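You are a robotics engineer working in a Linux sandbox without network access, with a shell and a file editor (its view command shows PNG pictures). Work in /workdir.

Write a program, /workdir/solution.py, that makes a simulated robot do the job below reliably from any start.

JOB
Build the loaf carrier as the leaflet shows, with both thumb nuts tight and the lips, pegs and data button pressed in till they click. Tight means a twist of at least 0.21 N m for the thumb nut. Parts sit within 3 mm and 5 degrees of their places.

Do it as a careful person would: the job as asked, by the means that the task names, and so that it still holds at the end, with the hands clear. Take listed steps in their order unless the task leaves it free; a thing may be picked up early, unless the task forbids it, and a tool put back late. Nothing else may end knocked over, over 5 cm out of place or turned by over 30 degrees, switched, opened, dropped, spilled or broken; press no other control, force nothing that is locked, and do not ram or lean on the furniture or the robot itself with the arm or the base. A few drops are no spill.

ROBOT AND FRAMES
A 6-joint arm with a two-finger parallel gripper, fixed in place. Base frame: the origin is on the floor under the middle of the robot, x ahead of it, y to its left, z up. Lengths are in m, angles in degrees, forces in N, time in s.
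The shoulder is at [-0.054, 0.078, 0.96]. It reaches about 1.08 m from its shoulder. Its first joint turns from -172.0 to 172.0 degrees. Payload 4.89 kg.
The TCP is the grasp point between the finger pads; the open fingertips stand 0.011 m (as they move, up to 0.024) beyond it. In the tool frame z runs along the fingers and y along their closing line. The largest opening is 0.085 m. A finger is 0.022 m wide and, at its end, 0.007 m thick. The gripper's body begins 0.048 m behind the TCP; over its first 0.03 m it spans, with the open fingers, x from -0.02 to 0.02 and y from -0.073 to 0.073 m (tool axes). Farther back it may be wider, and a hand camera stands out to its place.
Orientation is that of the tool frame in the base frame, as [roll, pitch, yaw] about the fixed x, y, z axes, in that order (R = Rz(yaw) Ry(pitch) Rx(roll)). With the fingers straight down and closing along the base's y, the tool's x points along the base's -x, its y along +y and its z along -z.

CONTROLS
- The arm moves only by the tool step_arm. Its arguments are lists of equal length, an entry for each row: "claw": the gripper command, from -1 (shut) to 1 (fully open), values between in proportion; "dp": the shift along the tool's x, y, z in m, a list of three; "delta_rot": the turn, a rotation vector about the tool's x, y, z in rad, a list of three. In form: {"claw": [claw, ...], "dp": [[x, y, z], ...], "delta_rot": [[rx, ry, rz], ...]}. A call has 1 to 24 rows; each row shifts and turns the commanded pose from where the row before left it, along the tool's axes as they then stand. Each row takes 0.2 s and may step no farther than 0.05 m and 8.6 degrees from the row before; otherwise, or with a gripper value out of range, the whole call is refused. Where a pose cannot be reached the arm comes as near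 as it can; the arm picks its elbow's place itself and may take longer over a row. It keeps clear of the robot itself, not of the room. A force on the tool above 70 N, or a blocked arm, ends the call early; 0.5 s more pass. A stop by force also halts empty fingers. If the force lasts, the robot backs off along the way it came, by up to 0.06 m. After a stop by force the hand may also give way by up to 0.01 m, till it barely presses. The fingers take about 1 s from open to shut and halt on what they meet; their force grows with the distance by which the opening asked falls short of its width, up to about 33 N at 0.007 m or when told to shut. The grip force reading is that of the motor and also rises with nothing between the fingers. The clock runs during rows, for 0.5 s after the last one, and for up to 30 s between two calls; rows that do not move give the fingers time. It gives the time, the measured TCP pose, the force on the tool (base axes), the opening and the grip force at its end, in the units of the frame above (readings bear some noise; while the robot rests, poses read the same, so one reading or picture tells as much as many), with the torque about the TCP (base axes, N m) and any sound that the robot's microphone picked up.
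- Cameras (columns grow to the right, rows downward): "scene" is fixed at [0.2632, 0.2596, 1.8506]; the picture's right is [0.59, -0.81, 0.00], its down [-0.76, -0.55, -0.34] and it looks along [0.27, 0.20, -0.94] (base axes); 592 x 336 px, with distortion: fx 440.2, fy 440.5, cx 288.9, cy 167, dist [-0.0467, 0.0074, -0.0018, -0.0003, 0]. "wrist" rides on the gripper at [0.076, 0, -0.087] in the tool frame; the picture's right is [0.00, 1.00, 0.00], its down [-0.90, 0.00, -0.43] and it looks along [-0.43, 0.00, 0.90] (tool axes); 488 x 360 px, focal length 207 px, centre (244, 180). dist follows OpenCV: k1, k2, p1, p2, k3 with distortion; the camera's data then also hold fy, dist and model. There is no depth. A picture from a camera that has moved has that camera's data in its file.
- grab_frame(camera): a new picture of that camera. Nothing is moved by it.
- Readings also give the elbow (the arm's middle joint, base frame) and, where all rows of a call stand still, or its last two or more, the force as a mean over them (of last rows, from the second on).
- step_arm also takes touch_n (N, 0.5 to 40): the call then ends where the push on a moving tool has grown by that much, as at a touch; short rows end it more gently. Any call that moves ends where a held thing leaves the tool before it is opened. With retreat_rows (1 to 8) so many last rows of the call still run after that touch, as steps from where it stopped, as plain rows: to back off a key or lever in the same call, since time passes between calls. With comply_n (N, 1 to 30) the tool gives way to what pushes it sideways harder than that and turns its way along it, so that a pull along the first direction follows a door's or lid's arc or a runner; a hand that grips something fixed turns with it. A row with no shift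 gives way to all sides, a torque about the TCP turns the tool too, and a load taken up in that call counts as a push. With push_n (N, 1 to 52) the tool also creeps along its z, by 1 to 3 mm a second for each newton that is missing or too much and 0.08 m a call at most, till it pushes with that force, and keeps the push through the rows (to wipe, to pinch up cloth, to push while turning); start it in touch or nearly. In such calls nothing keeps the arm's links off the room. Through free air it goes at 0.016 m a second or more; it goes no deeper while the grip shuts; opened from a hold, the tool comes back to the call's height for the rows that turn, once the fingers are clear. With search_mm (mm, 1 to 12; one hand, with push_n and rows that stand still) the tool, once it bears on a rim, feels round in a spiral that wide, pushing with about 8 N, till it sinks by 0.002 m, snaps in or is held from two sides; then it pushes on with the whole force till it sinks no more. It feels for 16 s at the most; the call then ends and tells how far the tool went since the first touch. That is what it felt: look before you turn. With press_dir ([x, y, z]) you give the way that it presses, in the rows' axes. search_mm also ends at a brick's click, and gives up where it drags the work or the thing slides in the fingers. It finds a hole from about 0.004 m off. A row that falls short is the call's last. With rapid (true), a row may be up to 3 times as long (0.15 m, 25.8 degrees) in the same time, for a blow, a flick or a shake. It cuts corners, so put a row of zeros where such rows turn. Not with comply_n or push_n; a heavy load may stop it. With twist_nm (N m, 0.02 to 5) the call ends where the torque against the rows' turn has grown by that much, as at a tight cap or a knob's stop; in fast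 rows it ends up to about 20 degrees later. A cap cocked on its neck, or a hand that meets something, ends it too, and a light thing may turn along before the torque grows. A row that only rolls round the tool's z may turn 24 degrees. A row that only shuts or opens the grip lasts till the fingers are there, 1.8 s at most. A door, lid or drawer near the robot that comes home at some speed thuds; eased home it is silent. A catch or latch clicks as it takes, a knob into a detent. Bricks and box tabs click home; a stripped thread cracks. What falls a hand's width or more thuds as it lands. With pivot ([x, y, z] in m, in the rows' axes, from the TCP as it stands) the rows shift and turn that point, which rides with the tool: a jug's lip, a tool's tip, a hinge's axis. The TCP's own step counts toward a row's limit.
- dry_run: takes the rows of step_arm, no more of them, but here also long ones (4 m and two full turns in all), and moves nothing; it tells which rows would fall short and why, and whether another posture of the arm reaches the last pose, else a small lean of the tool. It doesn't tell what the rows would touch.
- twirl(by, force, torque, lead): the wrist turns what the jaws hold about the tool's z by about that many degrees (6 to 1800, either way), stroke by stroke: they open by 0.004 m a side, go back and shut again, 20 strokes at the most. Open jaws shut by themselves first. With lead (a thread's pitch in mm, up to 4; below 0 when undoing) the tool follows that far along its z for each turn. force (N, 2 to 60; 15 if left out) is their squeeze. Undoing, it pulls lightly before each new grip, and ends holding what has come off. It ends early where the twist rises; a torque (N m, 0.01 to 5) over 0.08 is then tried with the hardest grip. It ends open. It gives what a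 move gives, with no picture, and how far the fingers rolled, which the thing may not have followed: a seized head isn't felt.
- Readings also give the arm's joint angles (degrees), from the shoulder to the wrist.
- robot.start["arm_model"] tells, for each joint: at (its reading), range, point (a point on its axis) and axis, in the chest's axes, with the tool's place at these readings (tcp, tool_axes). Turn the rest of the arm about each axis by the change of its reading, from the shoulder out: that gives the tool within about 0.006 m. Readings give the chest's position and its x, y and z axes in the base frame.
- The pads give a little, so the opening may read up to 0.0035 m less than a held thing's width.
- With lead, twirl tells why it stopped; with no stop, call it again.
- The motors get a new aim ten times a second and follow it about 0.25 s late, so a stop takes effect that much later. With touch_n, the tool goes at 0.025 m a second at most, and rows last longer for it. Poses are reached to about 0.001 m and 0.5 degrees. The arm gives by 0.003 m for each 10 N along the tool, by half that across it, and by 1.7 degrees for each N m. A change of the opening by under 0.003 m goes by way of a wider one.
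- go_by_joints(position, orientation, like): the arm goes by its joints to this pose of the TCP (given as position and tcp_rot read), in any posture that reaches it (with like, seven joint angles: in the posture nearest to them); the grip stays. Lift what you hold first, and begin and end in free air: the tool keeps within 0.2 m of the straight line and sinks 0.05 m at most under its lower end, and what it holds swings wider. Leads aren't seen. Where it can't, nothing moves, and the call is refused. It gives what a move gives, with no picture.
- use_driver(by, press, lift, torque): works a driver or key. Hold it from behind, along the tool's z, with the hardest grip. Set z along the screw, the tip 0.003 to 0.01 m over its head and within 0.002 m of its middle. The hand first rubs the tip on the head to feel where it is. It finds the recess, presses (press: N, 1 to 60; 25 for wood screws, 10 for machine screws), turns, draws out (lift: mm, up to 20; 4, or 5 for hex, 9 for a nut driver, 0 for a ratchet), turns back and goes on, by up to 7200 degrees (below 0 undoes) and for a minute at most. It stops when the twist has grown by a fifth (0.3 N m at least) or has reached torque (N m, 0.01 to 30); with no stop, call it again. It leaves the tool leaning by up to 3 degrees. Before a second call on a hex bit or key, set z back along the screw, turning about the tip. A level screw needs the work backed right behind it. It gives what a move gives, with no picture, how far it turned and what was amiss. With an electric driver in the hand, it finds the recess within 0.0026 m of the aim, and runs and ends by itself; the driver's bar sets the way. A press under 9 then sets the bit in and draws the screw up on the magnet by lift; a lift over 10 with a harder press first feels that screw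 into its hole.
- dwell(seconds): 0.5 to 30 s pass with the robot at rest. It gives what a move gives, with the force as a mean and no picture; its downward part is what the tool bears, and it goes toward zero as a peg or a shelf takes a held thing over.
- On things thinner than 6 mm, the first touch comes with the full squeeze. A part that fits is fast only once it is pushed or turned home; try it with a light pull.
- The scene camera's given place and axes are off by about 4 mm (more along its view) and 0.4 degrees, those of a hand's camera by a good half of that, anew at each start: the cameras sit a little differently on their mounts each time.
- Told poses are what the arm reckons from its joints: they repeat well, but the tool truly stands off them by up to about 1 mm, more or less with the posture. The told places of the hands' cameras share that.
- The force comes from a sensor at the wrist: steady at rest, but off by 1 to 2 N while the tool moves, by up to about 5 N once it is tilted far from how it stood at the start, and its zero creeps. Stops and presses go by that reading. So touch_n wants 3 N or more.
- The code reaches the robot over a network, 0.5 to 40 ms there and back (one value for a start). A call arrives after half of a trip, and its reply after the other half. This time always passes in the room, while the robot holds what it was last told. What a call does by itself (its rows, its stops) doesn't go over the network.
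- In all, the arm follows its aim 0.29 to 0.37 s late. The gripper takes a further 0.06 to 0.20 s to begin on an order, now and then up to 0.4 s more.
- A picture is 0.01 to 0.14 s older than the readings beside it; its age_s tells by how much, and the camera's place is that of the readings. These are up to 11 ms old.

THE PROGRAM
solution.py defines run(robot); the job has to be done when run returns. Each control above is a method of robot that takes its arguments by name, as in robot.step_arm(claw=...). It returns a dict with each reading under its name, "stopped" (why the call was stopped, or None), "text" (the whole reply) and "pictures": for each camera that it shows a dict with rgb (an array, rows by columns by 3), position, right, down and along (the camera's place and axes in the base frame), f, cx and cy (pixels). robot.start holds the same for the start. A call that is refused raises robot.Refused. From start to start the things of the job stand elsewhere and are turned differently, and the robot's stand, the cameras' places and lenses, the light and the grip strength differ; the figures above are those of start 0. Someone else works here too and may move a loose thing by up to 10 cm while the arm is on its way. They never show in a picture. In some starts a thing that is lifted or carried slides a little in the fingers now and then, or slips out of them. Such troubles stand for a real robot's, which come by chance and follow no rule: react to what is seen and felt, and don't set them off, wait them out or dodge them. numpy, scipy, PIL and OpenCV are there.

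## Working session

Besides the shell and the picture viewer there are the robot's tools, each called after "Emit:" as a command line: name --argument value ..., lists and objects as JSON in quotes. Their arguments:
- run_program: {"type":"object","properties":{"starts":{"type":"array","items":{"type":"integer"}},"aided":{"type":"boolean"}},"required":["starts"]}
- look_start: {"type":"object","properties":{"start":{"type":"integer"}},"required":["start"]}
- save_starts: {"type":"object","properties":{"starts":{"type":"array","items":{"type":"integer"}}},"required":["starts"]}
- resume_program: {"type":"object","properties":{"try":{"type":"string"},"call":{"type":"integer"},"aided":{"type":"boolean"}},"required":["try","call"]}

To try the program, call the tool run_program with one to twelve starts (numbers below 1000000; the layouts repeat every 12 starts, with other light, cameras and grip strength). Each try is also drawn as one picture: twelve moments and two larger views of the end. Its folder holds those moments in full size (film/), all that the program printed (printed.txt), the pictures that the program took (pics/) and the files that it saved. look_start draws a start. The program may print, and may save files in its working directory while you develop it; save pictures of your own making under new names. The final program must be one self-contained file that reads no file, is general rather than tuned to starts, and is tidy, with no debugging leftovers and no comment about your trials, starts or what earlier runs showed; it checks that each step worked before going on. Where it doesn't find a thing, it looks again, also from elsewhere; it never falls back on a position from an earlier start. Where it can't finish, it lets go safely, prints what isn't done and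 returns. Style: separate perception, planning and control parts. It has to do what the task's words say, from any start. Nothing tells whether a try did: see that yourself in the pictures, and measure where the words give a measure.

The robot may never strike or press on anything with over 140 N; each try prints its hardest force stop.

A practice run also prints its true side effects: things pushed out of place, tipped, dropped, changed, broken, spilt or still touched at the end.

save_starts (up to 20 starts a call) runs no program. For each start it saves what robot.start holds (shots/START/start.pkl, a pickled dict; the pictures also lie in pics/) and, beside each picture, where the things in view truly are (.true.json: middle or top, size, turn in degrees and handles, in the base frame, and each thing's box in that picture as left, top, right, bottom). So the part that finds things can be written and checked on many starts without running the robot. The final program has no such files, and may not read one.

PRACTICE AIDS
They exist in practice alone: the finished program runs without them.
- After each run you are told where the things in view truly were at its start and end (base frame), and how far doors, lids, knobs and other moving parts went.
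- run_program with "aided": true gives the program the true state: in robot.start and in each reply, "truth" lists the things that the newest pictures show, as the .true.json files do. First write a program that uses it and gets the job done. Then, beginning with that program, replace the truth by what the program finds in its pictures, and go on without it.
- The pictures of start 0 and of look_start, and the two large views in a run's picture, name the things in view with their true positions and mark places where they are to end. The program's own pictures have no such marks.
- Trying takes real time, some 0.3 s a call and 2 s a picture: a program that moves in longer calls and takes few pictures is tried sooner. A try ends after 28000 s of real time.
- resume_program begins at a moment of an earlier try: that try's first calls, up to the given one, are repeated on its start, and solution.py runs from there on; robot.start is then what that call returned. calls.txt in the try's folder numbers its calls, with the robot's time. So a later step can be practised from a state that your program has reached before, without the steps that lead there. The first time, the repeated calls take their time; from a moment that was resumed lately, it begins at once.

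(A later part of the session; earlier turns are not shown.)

```bash
cd /workdir && cat src/80_job.py src/90_run.py src/45_scene.py
```

```text
# ======================================================================
# Control, part 4: looking round
# ======================================================================

HIGH = 1.15             # the hand is above everything on the bench at this height

# Views as (x, y) from the floor's middle, distance, yaw and lean.
TOUR = [(-0.08, -0.5, 0.3, -90, 0), (-0.16, -0.4, 0.3, 0, 0), (0.1, -0.36, 0.32, 0, 5),
        (-0.03, -0.17, 0.25, -90, 0), (-0.16, -0.13, 0.25, 0, 0), (-0.06, -0.08, 0.22, 170, 0),
        (-0.06, 0.08, 0.22, 150, 15), (-0.03, 0.17, 0.25, 90, 10), (-0.01, 0, 0.22, 0, 40),
        (0.1, 0.1, 0.3, 0, 15), (-0.16, 0.14, 0.25, 0, 0), (-0.13, 0.42, 0.32, 30, 15)]
FLOOR_VIEWS = [(0, 0.12, 0.27, 0, 25), (0, -0.12, 0.27, 0, 25), (0, 0, 0.33, 0, 0)]


class Scout:
    """Takes the camera to where it can see what is needed."""

    def __init__(self, hand):
        self.hand, self.eyes, self.scene = hand, hand.eyes, hand.scene
        self.planner, self.rounds = hand.planner, itertools.count()

    def views(self, stations):
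        """Pictures from (target, distance, yaw, lean), in the order that suits the arm."""
        hand, here = self.hand, self.hand.arm.aim[:3, 3]
        if np.linalg.norm(stations[-1][0] - here) < np.linalg.norm(stations[0][0] - here):
            stations = stations[::-1]
        opening, views = None if hand.load else FULL_OPENING, []
        for station in stations:
            space = hand.space(opening)
            tool = self.planner.vantage(space, *station)
            if tool is not None and space.route(hand.arm.aim, tool):
                hand.go(tool, opening)
                views.append(self.eyes.look())
        return views

    def from_above(self, swing=0):
        return self.views([(turn(Z, a + swing / 4) @ (0.74, 0, BENCH_Z), 0.52, a + 90 - swing, 0)
                           for a in (-22, 3, 28, 53)])

    def round_floor(self, stations, swing=0):
        T = self.scene.floor.T
        return self.views([(apply(T, (x, y, 0)), distance, heading(T[:3, 0]) + yaw + swing, lean)
                           for x, y, distance, yaw, lean in stations])

    def close_by(self, point):
        outward = heading(point - self.planner.chain.base) + 25 * (next(self.rounds) % 3 - 1)
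        return self.views([(point, 0.3, outward - 70, 0), (point, 0.18, outward - 25, 48),
                           (point, 0.19, outward, 12), (point, 0.19, outward + 80, 25)])

    def survey(self):
        """Finds the large things, the camera's seat and then the small parts."""
        hand, eyes = self.hand, self.eyes
        first = [eyes.look()]
        hand.arm.straight(hand.arm.level_with(max(HIGH, hand.arm.aim[2, 3])), 0.03)
        views = []
        for swing in (0, 45, -45):
            views += self.from_above(swing)
            missing = eyes.find_fixtures(views)
            if not missing:
                break
        if set(missing) - {'leaflet'}:
            raise Impasse(f'not found: {", ".join(missing)}')
        views += first + self.round_floor(TOUR)
        eyes.calibrate(views)
        self.make_sure(eyes.find_missing(views))

    def make_sure(self, things, enough=GOOD_MATCH):
        """Takes a closer look at those parts that were not seen well enough or lie askew."""
        for thing in things:
            if thing in self.scene.things and (thing.match < enough or rank(thing) % 1):
                self.eyes.reconsider(thing, self.close_by(thing.middle))

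    def search(self, kind):
        """Looks all over the bench, from other sides each time, till no part of a kind is missing."""
        for swing in (0, 50, -50):
            if swing < 0:
                self.scene.phantoms.clear()
            views = self.round_floor(TOUR, swing) + self.from_above(swing)
            self.make_sure(self.eyes.find_missing(views), SURE_MATCH)
            if not self.scene.missing(kind):
                return
        raise Impasse(f'a {kind} is nowhere to be seen')

    def locate_floor(self):
        eyes = self.eyes
        views = self.round_floor(FLOOR_VIEWS)
        match, T = eyes.track_floor(views, 0.012, 3) or 0.0, self.scene.floor.T
        if match < GOOD_MATCH and eyes.find_floor(views + self.from_above()):
            views = self.round_floor(FLOOR_VIEWS)
            if (eyes.track_floor(views, 0.006, 1.5) or 0.0) < match:
                self.scene.set_floor(T)
        return views

    def review(self, point):
        """Looks again at everything round a point where something went wrong."""
        point = np.array([point[0], point[1], min(point[2], LOW + 0.02)])
        near_floor = inside_rim(self.scene.floor, point[:2]) > -0.05
        views = (self.locate_floor() if near_floor else []) + self.close_by(point)
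        for thing in list(self.scene.things):
            if (thing.kind in PLACES and thing.grip is None
                    and thing.solids().distance([point])[0] < (0.1 if thing.place is None else 0.03)):
                self.eyes.reconsider(thing, views)
        self.make_sure(self.eyes.find_missing(views, 0.42), SURE_MATCH)

    def inspect_carrier(self):
        """Checks that all mounted parts are still in their seats."""
        views = self.locate_floor()
        for thing in self.scene.mounted():
            height = self.eyes.height(thing, nearest_views(views, thing.middle, 3))
            if height is None or height > SEATED:
                self.eyes.reconsider(thing, views + self.close_by(thing.middle))


# ======================================================================
# The job
# ======================================================================

class Job:
    """Builds the carrier in the leaflet's order and sorts out what goes wrong."""

    def __init__(self, robot):
        self.scene, self.arm = Scene(), Arm(robot)
        self.planner = Planner(Chain(robot.start), self.scene.things)
        self.strategy = Strategy(self.planner, self.scene)
        self.hand = Hand(self.arm, Eyes(robot, self.arm, self.scene), self.planner, self.scene)
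        self.scout = Scout(self.hand)

    def build(self):
        kinds = list(PLACES)
        self.scout.survey()
        self.mount(kinds[:1])
        self.persist(self.bring_floor_near, 6)
        for thing in self.scene.loose(*STUBBY):
            self.persist(lambda: self.bring_out(thing), 2)
        self.mount(kinds[:kinds.index('rail')], inspect=True)
        self.mount(kinds[:kinds.index('nut')])
        self.persist(self.bring_floor_near, 6)
        self.mount(kinds, inspect=True)

    def mount(self, kinds, inspect=False):
        """Gets all parts of some kinds mounted and fast, in their order."""
        for kind in kinds:
            if not self.persist(lambda: self.advance(kind), 2 * len(PLACES[kind]) + 12):
                raise Impasse(f'the {kind} could not be mounted')
        if inspect:
            self.persist(lambda: self.scout.inspect_carrier() or True, 2)
            self.mount(kinds)

    def persist(self, step, limit):
        """Repeats a step till it reports that all is done. Tells whether it has."""
        trouble = None
        for _ in range(limit):
            try:
                if trouble or self.hand.load:
                    self.recover(trouble and trouble.where)
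                trouble = None
                if step():
                    return True
            except Trouble as setback:
                print(f'Setback: {setback}.')
                trouble = setback
        return False

    def recover(self, where):
        hand = self.hand
        hand.take_stock()
        if where is not None:
            self.scout.review(where)
        if hand.load:
            hand.tries += 1
            self.unload([hand.site] if hand.site and hand.tries == 1 else [])

    def unload(self, sites):
        """Takes the held part to the first site that will do, or else sets it aside."""
        hand, thing = self.hand, self.hand.load
        sites = sites + self.strategy.parking_sites(thing)[max(hand.tries - 2, 0):]
        for site in sites:
            if hand.way_down(site):
                return hand.deliver(site)
        hand.put_down(self.strategy.emptiest_spot(thing))

    # ---- steps: each does one thing, or tells that nothing is left to do ----

    def advance(self, kind):
        scene = self.scene
        unfastened = [t for t in scene.mounted(kind) if not t.fast]
        if unfastened:
            self.hand.fasten(unfastened[0])
        elif not scene.free_places(kind):
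            return True
        elif scene.missing(kind):
            self.scout.search(kind)
        else:
            move = self.strategy.toward_carrier(kind)
            if move is None:
                self.loosen(min(scene.loose(kind), key=lambda t: t.strokes))
            elif len(move.thing.failed) >= 3:
                self.loosen(move.thing)
            else:
                self.hand.carry(move)
        return False

    def loosen(self, thing):
        """Draws a part into the open that cannot be taken where it lies."""
        where, stroke = thing.middle, self.strategy.stroke(thing)
        thing.failed, thing.strokes = set(), thing.strokes + 1
        if stroke and not self.hand.rake(stroke):
            self.scene.things.remove(thing)
            self.scene.phantoms.append(thing)
        raise Trouble(f'the {thing.kind} could not be taken where it lay', where)

    def bring_floor_near(self):
        drag = self.strategy.drag()
        if drag is None:
            return True
        move = next(filter(None, map(self.strategy.parking, self.strategy.in_floors_way())), None)
        if move:
            self.hand.carry(move)
        else:
            self.hand.pull_floor(drag)
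            self.scout.locate_floor()
        return False

    def bring_out(self, thing):
        """Moves a small part aside now if the carrier would be in the way of it later."""
        if thing in self.scene.things and self.strategy.shut_in_later(thing):
            move = self.strategy.parking(thing)
            if move:
                self.hand.carry(move)
        return True

    def finish(self):
        """Lets go of whatever is still held, takes the hand clear and reports."""
        hand = self.hand
        if hand.load:
            hand.site = None
            self.persist(lambda: True, 4)
        if hand.load:
            self.arm.held = None
            self.arm.straight(self.arm.level_with(BENCH_Z), 0.004, touch_n=4)
            hand.let_go(self.arm.tool @ hand.load.grip)
            hand.back_off()
        hand.rise(max(HIGH - self.arm.aim[2, 3], 0.0))
        undone = {kind: len(places) - sum(t.fast for t in self.scene.mounted(kind))
                  for kind, places in PLACES.items()}
        left = ', '.join(f'{count} x {kind}' for kind, count in undone.items() if count)
        print(f'Not mounted and fast: {left}.' if left else 'The loaf carrier is built.')


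def run(robot):
    job = Job(robot)
    try:
        job.build()
    except (Impasse, Trouble, robot.Refused) as trouble:
        print(f'Stopping: {trouble}.')
    finally:
        job.finish()
# ======================================================================
# Perception, part 3: keeping track of the scene
# ======================================================================

class Scene:
    """What is believed to stand where."""

    def __init__(self, things=(), bench=None):
        self.things, self.bench = list(things), bench
        self.phantoms = []          # parts that were believed in, but were not there

    def loose(self, *kinds):
        return [t for t in self.things if t.kind in kinds and t.place is None]

    def mounted(self, *kinds):
        return [t for t in self.things if t.place is not None and t.kind in (kinds or PLACES)]

    def one(self, kind):
        return next(iter(self.loose(kind)), None)

    @property
    def floor(self):
        return self.one('floor')

    def missing(self, kind):
        return len(PLACES[kind]) - len(self.loose(kind)) - len(self.mounted(kind))

    def is_phantom(self, thing):
        return thing.match < FINE_MATCH + 0.05 and any(
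            t.kind == thing.kind and t.solids().distance([thing.middle])[0] < 0.004 for t in self.phantoms)

    def free_places(self, kind):
        taken = [t.place for t in self.mounted(kind)]
        return [pose(p) for p in PLACES[kind] if not any(np.allclose(pose(p), T) for T in taken)]

    def free_slots(self, kind):
        """The rack that has slots for a kind of part, and those of them that are empty."""
        for name, slots in SLOTS.items():
            rack, poses = self.one(name), [pose(p) for k, p in slots if k == kind]
            if rack and poses:
                standing = [t.p for t in self.loose(kind) if t.grip is None]
                return rack, [T for T in poses if all(np.linalg.norm((rack.T @ T)[:3, 3] - p) > 0.01
                                                      for p in standing)]
        return None, []

    def mount(self, thing, place, fast=False):
        thing.place, thing.T = pose(place[:3, 3]), self.floor.T @ pose(place[:3, 3])
        thing.fast = fast or thing.kind not in SNAPS + ('nut',)

    def set_floor(self, T):
        self.floor.T = T
        for thing in self.mounted():
            thing.T = T @ thing.place

    def assembly(self):
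        """The floor with all that is fast on it as one thing, and the other things."""
        shape, fast = Shape().add(SHAPES['floor'], np.eye(4)), [t for t in self.mounted() if t.fast]
        for thing in fast:
            shape.add(thing.shape, thing.place)
        return (Thing('floor', self.floor.T, shape),
                [t for t in self.things if t is not self.floor and t not in fast])


FIXTURES = ('floor', 'rail', 'rod rack', 'plate rack', 'leaflet')
WORKSPACE = ((0.1, -1.1), (1.3, 1.2))
FLOOR_MATCH = 0.3
SEATED = 0.002
SLIDE_MARGIN = 0.035    # how much better a view has to agree with a slide than with none
PINCH = np.array([0, 0, 0.012])     # where the pads bear, in the tool frame


def unlikeliness(offsets, *sigmas):
    """A sweep's penalty for offsets that are large beside the expected ones."""
    return 0.3 * ((offsets / sigmas) ** 2).sum(axis=1)


class Eyes:
    """Takes pictures with the hand's camera and keeps the scene up to date with them."""

    def __init__(self, robot, arm, scene):
        self.robot, self.arm, self.scene, self.mount = robot, arm, scene, Mount()
        first = View(robot.start['pictures']['wrist'], arm.tool, arm.opening, self.mount)
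        self.seat = inverse(arm.tool) @ first.told
        self.palette = None

    def look(self):
        picture = self.robot.grab_frame(camera='wrist')['pictures']['wrist']
        view = View(picture, None, self.arm.opening, self.mount)
        view.tool = view.told @ inverse(self.seat)
        for thing in self.scene.things:
            thing.T = thing.pose_in(view)
        return view

    # ---- finding --------------------------------------------------------

    def find_fixtures(self, views):
        """Finds the bench and the large things on it. Returns the kinds that are still missing."""
        scene, self.palette = self.scene, Palette(views)
        finder = Finder(self.palette, views, scene.things)
        scene.bench = finder.overview(*WORKSPACE, 0.004).bench()
        for kind in FIXTURES:
            T = None if scene.one(kind) else finder.fixture(
                kind, stocked(kind), finder.overview(*WORKSPACE, 0.004), scene.bench)
            if T is not None:
                scene.things += [Thing(kind, T)] + [Thing('rest', T)] * (kind == 'rail')
                scene.things += [Thing(part, T @ pose(p)) for part, p in STOCK.get(kind, ())]
        return [kind for kind in FIXTURES if not scene.one(kind)]

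    def calibrate(self, views):
        """Fits the camera's seat to the open pads and the large things, then the others one by one."""
        pads = Thing('pads', views[0].tool, PADS)
        pads.grip = np.eye(4)
        offsets = grid((0.005, 0.0005), (0.005, 0.0005), (0.011, 0.001), *[(0, 1)] * 3)
        offsets[:, :3] = offsets[:, :3] @ self.seat[:3, :3].T
        sweep(pads, views[::3], (), motions(offsets, PINCH))
        self.mount.error = inverse(pads.grip @ self.seat) @ self.seat @ self.mount.error
        pads.grip = np.eye(4)
        large = self.scene.loose('floor', 'rod rack', 'plate rack', 'end plate')
        priors = {t: on_bench(t, rise=0.00005, tilt=0.01) for t in large}
        fit({pads: freedom(0, 0), **priors}, views, self.scene.things, (5, 3, 2, 2, 1.5, 1.5), self.mount)
        for thing in self.scene.things:
            if thing not in large:
                self.track(thing, nearest_views(views, thing.middle, 6), 0.006)

    def find_missing(self, views, least=POOR_MATCH):
        """Adds as many of the missing parts as the views show, and returns them."""
        scene, known = self.scene, len(self.scene.things)
        finder = Finder(self.palette, views, scene.things)
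        for kind in PLACES:
            self._find_standing(kind, views)
            if scene.missing(kind):
                found = finder.parts(kind, scene.missing(kind), scene.bench)
                found = [t for t in found if t.match > least and not scene.is_phantom(t)]
                scene.things += found[:scene.missing(kind)]
        return scene.things[known:]

    def _find_standing(self, kind, views):
        """Adds missing parts that stand in a rack or in a free place of the carrier."""
        scene = self.scene
        rack, slots = scene.free_slots(kind)
        places = [(rack, T) for T in slots]
        if all(not scene.free_places(k) for k in itertools.takewhile(lambda k: k != kind, PLACES)):
            places += [(scene.floor, T) for T in scene.free_places(kind)]
        for base, T in places:
            thing = Thing(kind, base.T @ T)
            near = nearest_views(views, thing.middle, 4)
            height = self.height(thing, near) if scene.missing(kind) and near else None
            if height is not None and thing.match > GOOD_MATCH:
                scene.things.append(thing)
                if base is scene.floor:
                    scene.mount(thing, T)
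                    thing.fast &= height < SEATED

    def reconsider(self, thing, views):
        """Checks a part against some views. It is found anew if it has moved a little,
        and struck off if it is not there."""
        scene, near = self.scene, nearest_views(views, thing.middle, 4)
        if not near:
            return
        if thing.place is not None:
            height = self.height(thing, near)
            if height is None:
                scene.things.remove(thing)
            elif height > SEATED:
                thing.fast = False
        elif self.track(thing, near) < FINE_MATCH + 0.05 or thing.kind in STUBBY:
            scene.things.remove(thing)
            found = Finder(self.palette, views, scene.things).identify(thing.kind, thing.middle[:2])
            if found and found.match > thing.match + 0.03 and not scene.is_phantom(found):
                if np.linalg.norm(found.middle - thing.middle) > 0.008:
                    thing.failed = set()
                thing.T, thing.match = found.T, found.match
            if thing.match > POOR_MATCH:
                scene.things.append(thing)
            else:
                scene.phantoms.append(thing)

    def find_floor(self, views):
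        """Finds the floor anew after it has been moved far. Tells whether it was found."""
        whole, others = self.scene.assembly()
        finder = Finder(self.palette, views, others)
        T = finder.fixture('floor', whole.shape, finder.overview(*WORKSPACE, 0.004), self.scene.bench)
        if T is not None:
            self.scene.set_floor(T)
        return T is not None

    # ---- tracking -------------------------------------------------------

    def shows(self, view, thing):
        """Tells whether a fair part of a thing is in view."""
        others = Solids.join(t.solids() for t in self.scene.things if t is not thing)
        return np.mean(self.palette.at(view, apply(thing.T, thing.shape.skin), others) != UNKNOWN) > 0.3

    def track(self, thing, views, reach=0.004):
        """Corrects the pose of a thing that should be about where it is believed to be."""
        if not views:
            return 0.0
        size = np.linalg.norm(np.ptp(apply(thing.T, thing.shape.skin)[:, :2], axis=0))
        spin = 0 if thing.kind in ROUND and tilt(thing.T) < 8 else min(np.degrees(reach / size), 6)
        offsets = slid(reach, reach / 5, spin=spin)
        sweep(thing, views, self.scene.things, motions(offsets, thing.middle),
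              unlikeliness(offsets, reach / 3, reach / 3, 1, 1, 1, spin + 0.01))
        fit({thing: on_bench(thing, reach / 4, spin / 2, 0.0001, 0.02)}, views, self.scene.things,
            (1.5, 1.2))
        thing.match = self.palette.likeness(thing, views, self.scene.things)
        return thing.match

    def track_floor(self, views, reach=0.003, spin=0.15, focus=None):
        """Corrects the floor's pose. Returns the share of its edges that were found, or None
        if it should not be in view at all."""
        whole, others = self.scene.assembly()
        whole.focus = focus
        if scores(whole, views, others, STAY)[1] < 10:
            return None
        offsets = slid(reach, min(reach / 4, 0.0015), spin=spin * (spin > 0.3))
        sweep(whole, views, others, motions(offsets, whole.p),
              unlikeliness(offsets, reach / 3, reach / 3, 1, 1, 1, spin))
        fit({whole: on_bench(whole, reach / 2, spin, 0.00003, 0.003)}, views, others,
            (2.5, 1.5, 1.2) if reach > 0.005 else (1.5, 1.2))
        match = sweep(whole, views, others, STAY)
        if match > FLOOR_MATCH:
            self.scene.set_floor(whole.T)
        return match

    def height(self, thing, views):
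        """How far a part stands above its pose, up to its entry; None if it is not there."""
        probe, others = Thing(thing.kind, thing.T), [t for t in self.scene.things if t is not thing]
        offsets = grid((0.0008, 0.0008), (0.0008, 0.0008), (0.018, 0.0006), *[(0, 1)] * 3)
        offsets = offsets[(offsets[:, 2] > -0.002) & (offsets[:, 2] < ENTRY[thing.kind] + 0.001)]
        sweep(probe, views, others, motions(offsets, probe.p),
              unlikeliness(offsets, 0.0004, 0.0004, 0.01, 1, 1, 1))
        thing.match = self.palette.likeness(probe, views, others)
        return probe.p[2] - thing.p[2] if thing.match > POOR_MATCH else None


class Grip:
    """Follows the pose of a held part in the fingers. The pads centre and square the part,
    so it can only shift and turn in the plane between them."""

    def __init__(self, thing, others):
        self.thing, self.others, self.start, self.views = thing, others, thing.grip, []
        self.touched = False        # whether it has been pushed against something since the last view

    def update(self, view):
        """Takes in a new view. Tells whether the part has slid since the one before."""
        thing = self.thing
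        near = grid((0.002, 0.0004), (0, 1), (0.0008, 0.0004), (0, 1), (0.3, 0.3), (0, 1))
        stay, merit = self._best(view, near, unlikeliness(near, 0.006, 1, 0.004, 1, 2, 1))
        slide, rival = self._best(view, *self._slides([v.tool for v in self.views[-1:] + [view]]))
        has_slid = rival > merit + SLIDE_MARGIN
        if has_slid or not self.views:
            self.start, self.views = (slide if has_slid else stay) @ thing.grip, []
        self.views, self.touched = self.views[-2:] + [view], False
        thing.grip = self.start
        prior = freedom((0.0005, 0.0002, 0.0005), (0.1, 0.5 if has_slid else 0.1, 0.2),
                        axes=thing.grip[:3, :3].T, pivot=apply(inverse(thing.grip), PINCH))
        fit({thing: prior}, self.views, self.others, (1.5, 1.2))
        if has_slid:
            self.start = thing.grip
        thing.match = sweep(thing, [view], self.others, STAY)
        return has_slid

    def _best(self, view, offsets, costs):
        """The best move in the fingers near one of some offsets, and its merit."""
        def merits():
            total, count = scores(self.thing, [view], self.others, motions(offsets, PINCH))
            return total / count - costs

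        best = np.argsort(-merits())[:60]
        fine = grid((0.00025, 0.00025), (0, 1), (0.00025, 0.00025), (0, 1), (0.2, 0.2), (0, 1))
        offsets = (offsets[best, None] + fine).reshape(-1, 6)
        costs = (costs[best, None] + unlikeliness(fine, 0.006, 1, 0.006, 1, 5, 1)).ravel()
        merit = merits()
        return motions(offsets[[merit.argmax()]], PINCH)[0], merit.max()

    def _slides(self, tools):
        """The ways in which the part may have slid between some tool poses, and their costs.
        Its weight draws it down and turns it; a push may also drive it up."""
        downs = np.array([unit(-T[2, :3] * (1, 0, 1)) for T in tools])
        arm = apply(self.thing.grip, self.thing.shape.middle) - PINCH
        swing = min(0.4 + 300 * np.abs(np.cross(downs, arm)[:, 1]).max() + 6 * self.touched, 10)
        stray = 0.001 + 0.002 * np.linalg.norm(downs[0] - downs[-1])
        offsets = grid((2.5 * stray, 0.0007), (0, 1), (0.024, 0.0007), (0, 1),
                       (3 * swing, min(swing / 2, 0.7)), (0, 1))
        offsets = offsets[offsets[:, 2] > (-0.014 if self.touched else -0.001)]
        cost = unlikeliness(offsets, 8 * stray, 1, 0.1, 1, 8 * swing, 1)
        down = unit(downs.sum(axis=0))
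        offsets[:, :3] = offsets[:, :3] @ [np.cross(Y, down), Y, down]
        return offsets, cost
```

```bash
cd /workdir && cat src/75_hand.py
```

```text
# ======================================================================
# Control, part 2: fitting a held part by feel
# ======================================================================

GIVE = 3000.0           # N/m; how the arm gives along the tool
PROBES = {'peg': (7, 20), 'button': (7, 20), 'rail': (8, 14), 'end plate': (7, 12, 17)}
ON_THREAD = 0.0105      # a nut that stands lower than this is past the end of its rod
RAIL_BLOCKED = 0.33     # N m about the TCP when one end of the rail bears on a tie rod
PAST_THREAD = 0.112     # an end plate that stands lower than this is on the plain part of its rod


def pecks(pitch, count):
    """Offsets on a honeycomb, nearest first; the first coordinate is the less certain one."""
    points = [(i + j / 2, 0.866 * j) for i in range(-5, 6) for j in range(-3, 4)]
    return pitch * np.array(sorted(points, key=lambda p: np.hypot(p[0] / 1.5, p[1]))[:count])


class Fitter:
    """Brings a held part down to its seat; `seat` is the tool's pose once it is there."""

    def __init__(self, arm, thing, seat, entry):
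        self.arm, self.thing, self.seat, self.entry = arm, thing, seat, entry
        self.goal = seat @ thing.grip
        self.slack = 0.0025 if thing.kind == 'rail' else 0.004
        self.hindered = False

    @property
    def height(self):
        return self.arm.tool[2, 3] - self.seat[2, 3]

    def _trouble(self, what):
        return Trouble(f'the {self.thing.kind} {what}', self.goal[:3, 3])

    def lower(self, height, force, step=0.002):
        """Goes down to a height over the seat, or till it pushes with a force."""
        return self.arm.straight(self.arm.level_with(self.seat[2, 3] + height), step, touch_n=force)

    def push(self, height=0.0, step=0.002):
        """Pushes down with rising forces. Tells whether the part has got to a height."""
        for force in PROBES.get(self.thing.kind, (7, 10)):
            self.lower(height - 0.003 - force / GIVE, force, step)
            if self.height < height + self.slack:
                return True
        self.hindered = True
        return False

    def work_in(self, height=0.0, step=0.002):
        """Pushes down to a height, feeling round for the hole wherever the part bears on a rim."""
        last = np.inf
        while not self.push(height, step):
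            if self.height > last - 0.002:
                raise self._trouble('does not go in')
            last = self.height
            self.arm.search()

    def peck(self, starts, attempt):
        """Makes an attempt from one pose after the other, till one of them works."""
        arm = self.arm
        for i, start in enumerate(starts):
            if i:
                arm.straight(arm.level_with(start[2, 3]), 0.006)
                arm.straight(start)
            if attempt():
                return
        raise self._trouble('does not go in')

    def line_up(self, tool):
        self.arm.straight(tool, 0.004, touch_n=7)
        if self.arm.tool[2, 3] > tool[2, 3] + 0.003:
            raise self._trouble('meets something too early')
        self.arm.settle(tool)

    def set_down(self):
        """Stands the part on a flat surface."""
        self.line_up(shifted(self.seat, 0.01 * Z))
        self.lower(-0.012, 4)

    def stow(self):
        """Puts the part in a slot of its rack, pushing only if it does not go in freely."""
        self.line_up(shifted(self.seat, (self.entry + 0.005) * Z))
        if self.lower(0.0, 4) and self.height > 0.002:
            self.work_in()

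    def insert(self):
        kind = self.thing.kind
        if kind == 'rail':
            self.thread_rail()
        else:
            self.line_up(shifted(self.seat, (self.entry + 0.005) * Z))
        if kind == 'nut':
            across = unit(self.arm.aim[:3, 0] * (1, 1, 0))
            self.peck([shifted(self.arm.aim, a * across + b * np.cross(Z, across))
                       for a, b in pecks(0.0012, 9)], self.roll_on)
        elif self.entry == TIE_TOP:
            self.thread_plate()
        else:
            self.work_in()

    def click(self):
        """Presses ever harder till the part clicks. Tells whether it has."""
        for force in (15, 25, 33):
            if 'snap' not in self.arm.heard:
                self.lower(-0.003 - force / GIVE, force)
        return 'snap' in self.arm.heard

    def roll_on(self):
        """Rolls a nut, pushing lightly, till it sinks to where the thread takes it."""
        arm = self.arm
        self.lower(0.003, 4)
        axis = apply(arm.aim, self.thing.grip[:3, 3])
        arm.run([turned(arm.aim, Z, -8 * k, axis) for k in range(1, 12)], push_n=5)
        return self.height < ON_THREAD

    def thread_plate(self):
        """Puts an end plate over its tie rod, slides it down and swings it on to the dowel."""
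        self.work_in(PAST_THREAD)
        self.work_in(DOWEL_HEIGHT + 0.01, 0.005)
        rod, start = apply(self.goal, (FENCE_X, 0, 0)), self.arm.level_with(self.seat[2, 3] + 0.02)
        self.peck([turned(start, Z, swing, rod) for swing in (0, 0.8, -0.8, 1.6, -1.6, 2.6, -2.6)],
                  lambda: self.push() or (self.height < DOWEL_HEIGHT - 0.003 and self.rock(rod)))

    def rock(self, pivot):
        """Rocks a part that sticks, pushing on. Tells whether it has got to its seat."""
        arm = self.arm
        rows = [turned(arm.aim, axis, angle, pivot) for axis in self.goal[:3, :3].T[::-1]
                for angle in (0.7, 0.7, -0.7, -0.7, 0)]
        arm.run(rows, push_n=12, press_dir=(-arm.aim[2, :3]).tolist())
        return self.height < self.slack

    def thread_rail(self):
        """Puts the rail over the tie rods, one end after the other. An end that bears on
        its rod shows as a torque, long before the force is large enough to be felt."""
        arm, across, along = self.arm, self.goal[:3, 0], self.goal[:3, 1]
        end = apply(self.goal, (0, END_Y, 0))

        def slanted(tool, drop):
            return turned(tool, across, np.degrees(drop / (2 * END_Y)), end + self.entry * Z)

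        def sinks(pose_at):
            free, start = arm.torque @ across, arm.aim
            for depth in (0.003, 0.005, 0.007, 0.009):
                arm.run([pose_at(start, depth)])
                if abs(arm.torque @ across - free) > RAIL_BLOCKED:
                    return False
            return True

        self.line_up(slanted(shifted(self.seat, (self.entry + 0.003) * Z), -0.009))
        self.peck([shifted(arm.aim, a * across + b * along) for a, b in pecks(0.0009, 23)],
                  lambda: sinks(lambda tool, depth: shifted(tool, -depth * Z)))
        self.peck([shifted(turned(arm.aim, Z, np.degrees(a / (2 * END_Y)), end), 0.4 * b * along)
                   for a, b in pecks(0.0009, 23)], lambda: sinks(slanted))


# ======================================================================
# Control, part 3: taking, carrying and fastening parts
# ======================================================================

TIGHT = 0.3             # N m
NUT_OPENING = 0.048


class Hand:
    """Moves about the scene and works on it, checking each step."""

    def __init__(self, arm, eyes, planner, scene):
        self.arm, self.eyes, self.planner, self.scene = arm, eyes, planner, scene
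        self.load = self.grip = self.site = None
        self.tries = 0

    def space(self, opening=None):
        return self.planner.space(self.arm.opening if opening is None else opening, self.load)

    def go(self, goal, opening=None):
        """Goes to a pose round all that is known, opening or shutting empty fingers meanwhile."""
        arm, space = self.arm, self.space(opening)
        if opening is not None and space.clearance(arm.aim, 0.005) < 0.004:
            self.rise()
        path = space.route(arm.aim, goal)
        if path is None:
            self.rise()
            path = space.route(arm.aim, goal)
        if path is None:
            raise Trouble('there is no free way')
        if opening is not None:
            arm.order_opening(opening)
        if arm.follow(path):
            raise Trouble('the arm was stopped on its way', arm.tool[:3, 3])
        arm.resync()

    def rise(self, by=0.05, step=0.012):
        self.arm.straight(self.space().climb(self.arm.aim, by)[-1], step, rest=1)

    def back_off(self):
        self.arm.aim = self.arm.tool
        self.arm.straight(backed(self.arm.aim), 0.012, rest=2)

    def close_on(self, tool, width, name, slack=0.003):
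        """Comes in along the fingers and shuts them on something of a given width."""
        arm, opening = self.arm, self.arm.opening
        arm.straight(backed(tool, 0.034))
        arm.straight(tool, 0.005, touch_n=8)
        fault = 'out of reach or blocked' if gap(arm.tool, tool)[0] > 0.003 else None
        if not fault:
            arm.set_opening(0.0)
            fault = None if -0.004 < arm.opening - width < slack else 'not between the fingers'
        if fault:
            arm.set_opening(opening)
            self.back_off()
            raise Trouble(f'the {name} is {fault}', tool[:3, 3])

    # ---- carrying -------------------------------------------------------

    def carry(self, move):
        self.take(move.thing, move.pick, move.hold)
        self.deliver(move.site)

    def take(self, thing, pick, hold):
        arm, eyes = self.arm, self.eyes
        thing.T = thing.T @ pick.spin
        relative = inverse(thing.T) @ pick.tool
        self.go(backed(pick.tool), pick.opening)
        view = eyes.look()
        if eyes.shows(view, thing) and eyes.track(thing, [view]) < thing.doubt:
            thing.doubt -= 0.15
            raise Trouble(f'the {thing.kind} does not look as expected', thing.middle)
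        thing.failed.add(id(hold))
        skew = angle_between(relative[:3, 1], hold.tool[:3, 1])
        self.close_on(thing.T @ relative, hold.width, thing.kind, 0.003 + 0.0006 * skew)
        thing.grip = aligned(inverse(arm.tool) @ thing.T, hold)
        self.load, self.grip, self.site, self.tries = thing, Grip(thing, self.scene.things), None, 0
        arm.held = min(hold.width, arm.opening)
        arm.straight(shifted(arm.aim, PULL_OUT * Z), 0.006, rest=2)
        for _ in range(4):
            if arm.opening > hold.width + 0.002:        # still held askew by its slot
                self.grip.touched = True
                self.rise(0.01, 0.003)
        self.grip.update(eyes.look())

    def deliver(self, site):
        """Puts the held part on one of a site's goals and lets it go."""
        arm, thing, self.site = self.arm, self.load, site
        drop = self.hover(site)
        goal = frame_of(site) @ drop.goal @ drop.spin
        fitter = Fitter(arm, thing, goal @ inverse(thing.grip), site.entry)
        mounting, arm.heard, clicked = site.base is self.scene.floor, '', False
        try:
            (fitter.insert if mounting else fitter.stow if site.entry else fitter.set_down)()
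            if mounting and thing.kind in SNAPS:
                clicked = fitter.click()
                if not clicked and not self.tries and fitter.height < 0.001:
                    raise Trouble(f'the {thing.kind} does not click', goal[:3, 3])
            elif fitter.hindered:
                self.check_grip(goal)
        except Trouble:
            arm.held, self.grip.touched = None, True
            arm.straight(arm.level_with(fitter.seat[2, 3] + site.entry + HOVER), 0.008)
            raise
        self.let_go(goal)
        if mounting:
            self.scene.mount(thing, drop.goal, clicked)
        if mounting and thing.kind == 'nut':
            return self.tighten(thing)
        self.back_off()
        if mounting:
            self.check_seat(thing)
        elif self.eyes.track(thing, [self.eyes.look()]) < GOOD_MATCH:
            raise Trouble(f'the {thing.kind} is not seen as it was put', thing.middle)

    def way_down(self, site):
        """How the part, as it is held now, can be put on one of a site's goals; or None."""
        return self.planner.drop(self.load, self.load.grip, self.arm.opening, site, slack=0.002)

    def hover(self, site):
        """Holds the part over its goal, and looks at both till they are as expected."""
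        thing, eyes = self.load, self.eyes
        for _ in range(4):
            drop = self.way_down(site)
            if drop is None:
                raise Trouble(f'the {thing.kind} cannot be put down as it is held')

            def over():
                seat = frame_of(site) @ drop.goal @ drop.spin @ inverse(thing.grip)
                return shifted(seat, (site.entry + HOVER) * Z)

            self.go(over())
            view = eyes.look()
            self.grip.update(view)
            if site.base is self.scene.floor:
                self.check_floor(view, thing.shape.solids.moved(site.base.T @ drop.goal))
            distance, angle = gap(over(), self.arm.tool)
            if distance < 0.006 and angle < 3:
                return drop
        raise Trouble(f'the {thing.kind} keeps moving in the fingers')

    def let_go(self, at):
        self.arm.set_opening(self.arm.opening + 2 * RELEASE)
        self.arm.aim = self.arm.tool
        self.load.T, self.load.grip, self.load.failed = at, None, set()
        self.load = None

    def put_down(self, point):
        """Lowers the part as it is held over a point of the bench, and lets go at the touch."""
        arm, thing = self.arm, self.load
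        R = turn(Z, heading(point - self.planner.chain.base[:2]) - heading(-arm.aim[:3, 0]))
        R = R @ arm.aim[:3, :3]
        low = thing.shape.extent(R @ thing.grip[:3, :3])[0][2] + (R @ thing.grip[:3, 3])[2]
        self.go(pose((*point, BENCH_Z + 0.06 - min(low, -0.03)), R))
        arm.straight(arm.level_with(BENCH_Z), 0.004, touch_n=4)
        self.let_go(arm.tool @ thing.grip)
        self.back_off()
        raise Trouble(f'the {thing.kind} has been put down unsteadily', thing.middle)

    def take_stock(self):
        """After a setback: finds out whether the part is still held, and strikes it off if not."""
        arm = self.arm
        if self.load:
            arm.held = None
            arm.run([arm.aim] * 3)
            if arm.opening > 0.004:
                arm.held = arm.opening
            else:
                self.scene.things.remove(self.load)
                self.load = None
        arm.resync()

    # ---- checking and fastening -----------------------------------------

    def check_grip(self, goal):
        """Makes sure that the held part has gone in, and has not just slid in the fingers."""
        self.grip.touched = True
        self.grip.update(self.eyes.look())
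        distance, angle = gap(self.arm.tool @ self.load.grip, goal)
        if distance > 0.006 or angle > 5:
            raise Trouble(f'the {self.load.kind} has slid in the fingers', goal[:3, 3])

    def check_floor(self, view, focus=None):
        match = self.eyes.track_floor([view], focus=focus)
        if match is not None and match < FLOOR_MATCH:
            raise Trouble('the floor is not where it was', self.scene.floor.p)

    def height_of(self, thing):
        """How far a mounted part stands over its seat."""
        view = self.eyes.look()
        self.check_floor(view)
        height = self.eyes.height(thing, [view])
        if height is None:
            raise Trouble(f'the {thing.kind} is not seen in its place', thing.middle)
        return height

    def check_seat(self, thing):
        if self.height_of(thing) > SEATED and thing.kind not in SNAPS:
            thing.fast = False

    def fasten(self, thing):
        if thing.kind == 'nut':
            above = self.planner.over_nut(shifted(thing.T, 0.007 * Z))
            self.go(backed(above), NUT_OPENING)
            self.tighten(thing)
        else:
            self.press(thing)

    def press(self, thing):
        """Presses a part home with the shut fingertips. If it will not go, it counts as loose."""
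        arm = self.arm
        top = apply(thing.T, (0, 0, thing.shape.skin[:, 2].max()))
        tool = self.planner.reach_for(top + 0.008 * Z, 0.0, 0.0, (0, 15, 30), without=[thing])
        if tool is None:
            raise Trouble(f'the {thing.kind} cannot be pressed')
        self.go(shifted(tool, 0.03 * Z), 0.0)
        arm.heard, force = '', 38 if thing.kind in SNAPS else 12
        arm.straight(shifted(tool, -(0.011 + force / GIVE) * Z), 0.003, touch_n=force)
        arm.straight(shifted(tool, 0.04 * Z), rest=2)
        height = self.height_of(thing)
        thing.fast = 'snap' in arm.heard or height < (SEATED / 2 if thing.kind in SNAPS else SEATED)
        if not thing.fast:
            thing.place, thing.T = None, shifted(thing.T, height * Z)

    def tighten(self, nut):
        """Screws a nut down from its rod's end till the twist rises and it sits on the rail."""
        arm, tight = self.arm, False
        arm.set_opening(NUT_OPENING)
        try:
            for _ in range(8):
                height = self.height_of(nut)
                if tight and height < SEATED:
                    nut.fast = True
                    return
                tool = self.planner.over_nut(shifted(nut.T, height * Z), heading(-arm.aim[:3, 0]))
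                if gap(arm.tool, tool)[0] > 0.01 and arm.straight(backed(tool, 0.004), 0.005, touch_n=8):
                    break
                arm.settle(tool)
                if tight:
                    arm.twirl(-270, 2 * TIGHT)
                tight = arm.twirl(1800, TIGHT)
            raise Trouble('the nut does not get tight', nut.middle)
        finally:
            last_joint = np.degrees(self.planner.chain.joints(arm.aim)[0][0, 5])
            arm.straight(turned(backed(arm.aim), Z, 0.15 * last_joint), rest=1)

    def rake(self, stroke):
        """Draws a part along with the shut fingertips. Tells whether it may have been met."""
        arm = self.arm
        self.go(shifted(stroke.tool, 0.03 * Z), 0.0)
        touched = arm.straight(shifted(stroke.tool, -0.005 * bool(stroke.force) * Z), 0.002, touch_n=4)
        if touched or not stroke.force:
            arm.straight(shifted(arm.aim, -stroke.force / GIVE * Z), 0.002)
            arm.straight(shifted(arm.aim, stroke.shift), 0.003, touch_n=20)
        arm.straight(shifted(arm.aim, 0.03 * Z), 0.005, rest=1)
        return bool(touched) or not stroke.force

    def pull_floor(self, drag):
        """Takes the floor by a tie rod and slides it over the bench."""
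        arm, floor = self.arm, self.scene.floor
        tool = self.planner.pull(self.scene, drag.rod, drag.shift)
        if tool is None:
            raise Trouble('the tie rod cannot be taken')
        relative = inverse(floor.T) @ tool
        self.go(backed(tool), ROD_OPENING)
        self.check_floor(self.eyes.look())
        self.close_on(floor.T @ relative, 0.008, 'tie rod')
        before = arm.tool[:3, 3]
        arm.straight(shifted(arm.aim, drag.shift), 0.004, touch_n=35)
        *_, after = dragged(floor.T, drag.rod, (arm.tool[:3, 3] - before) * (1, 1, 0))
        self.scene.set_floor(after)
        arm.set_opening(ROD_OPENING)
        self.back_off()
```

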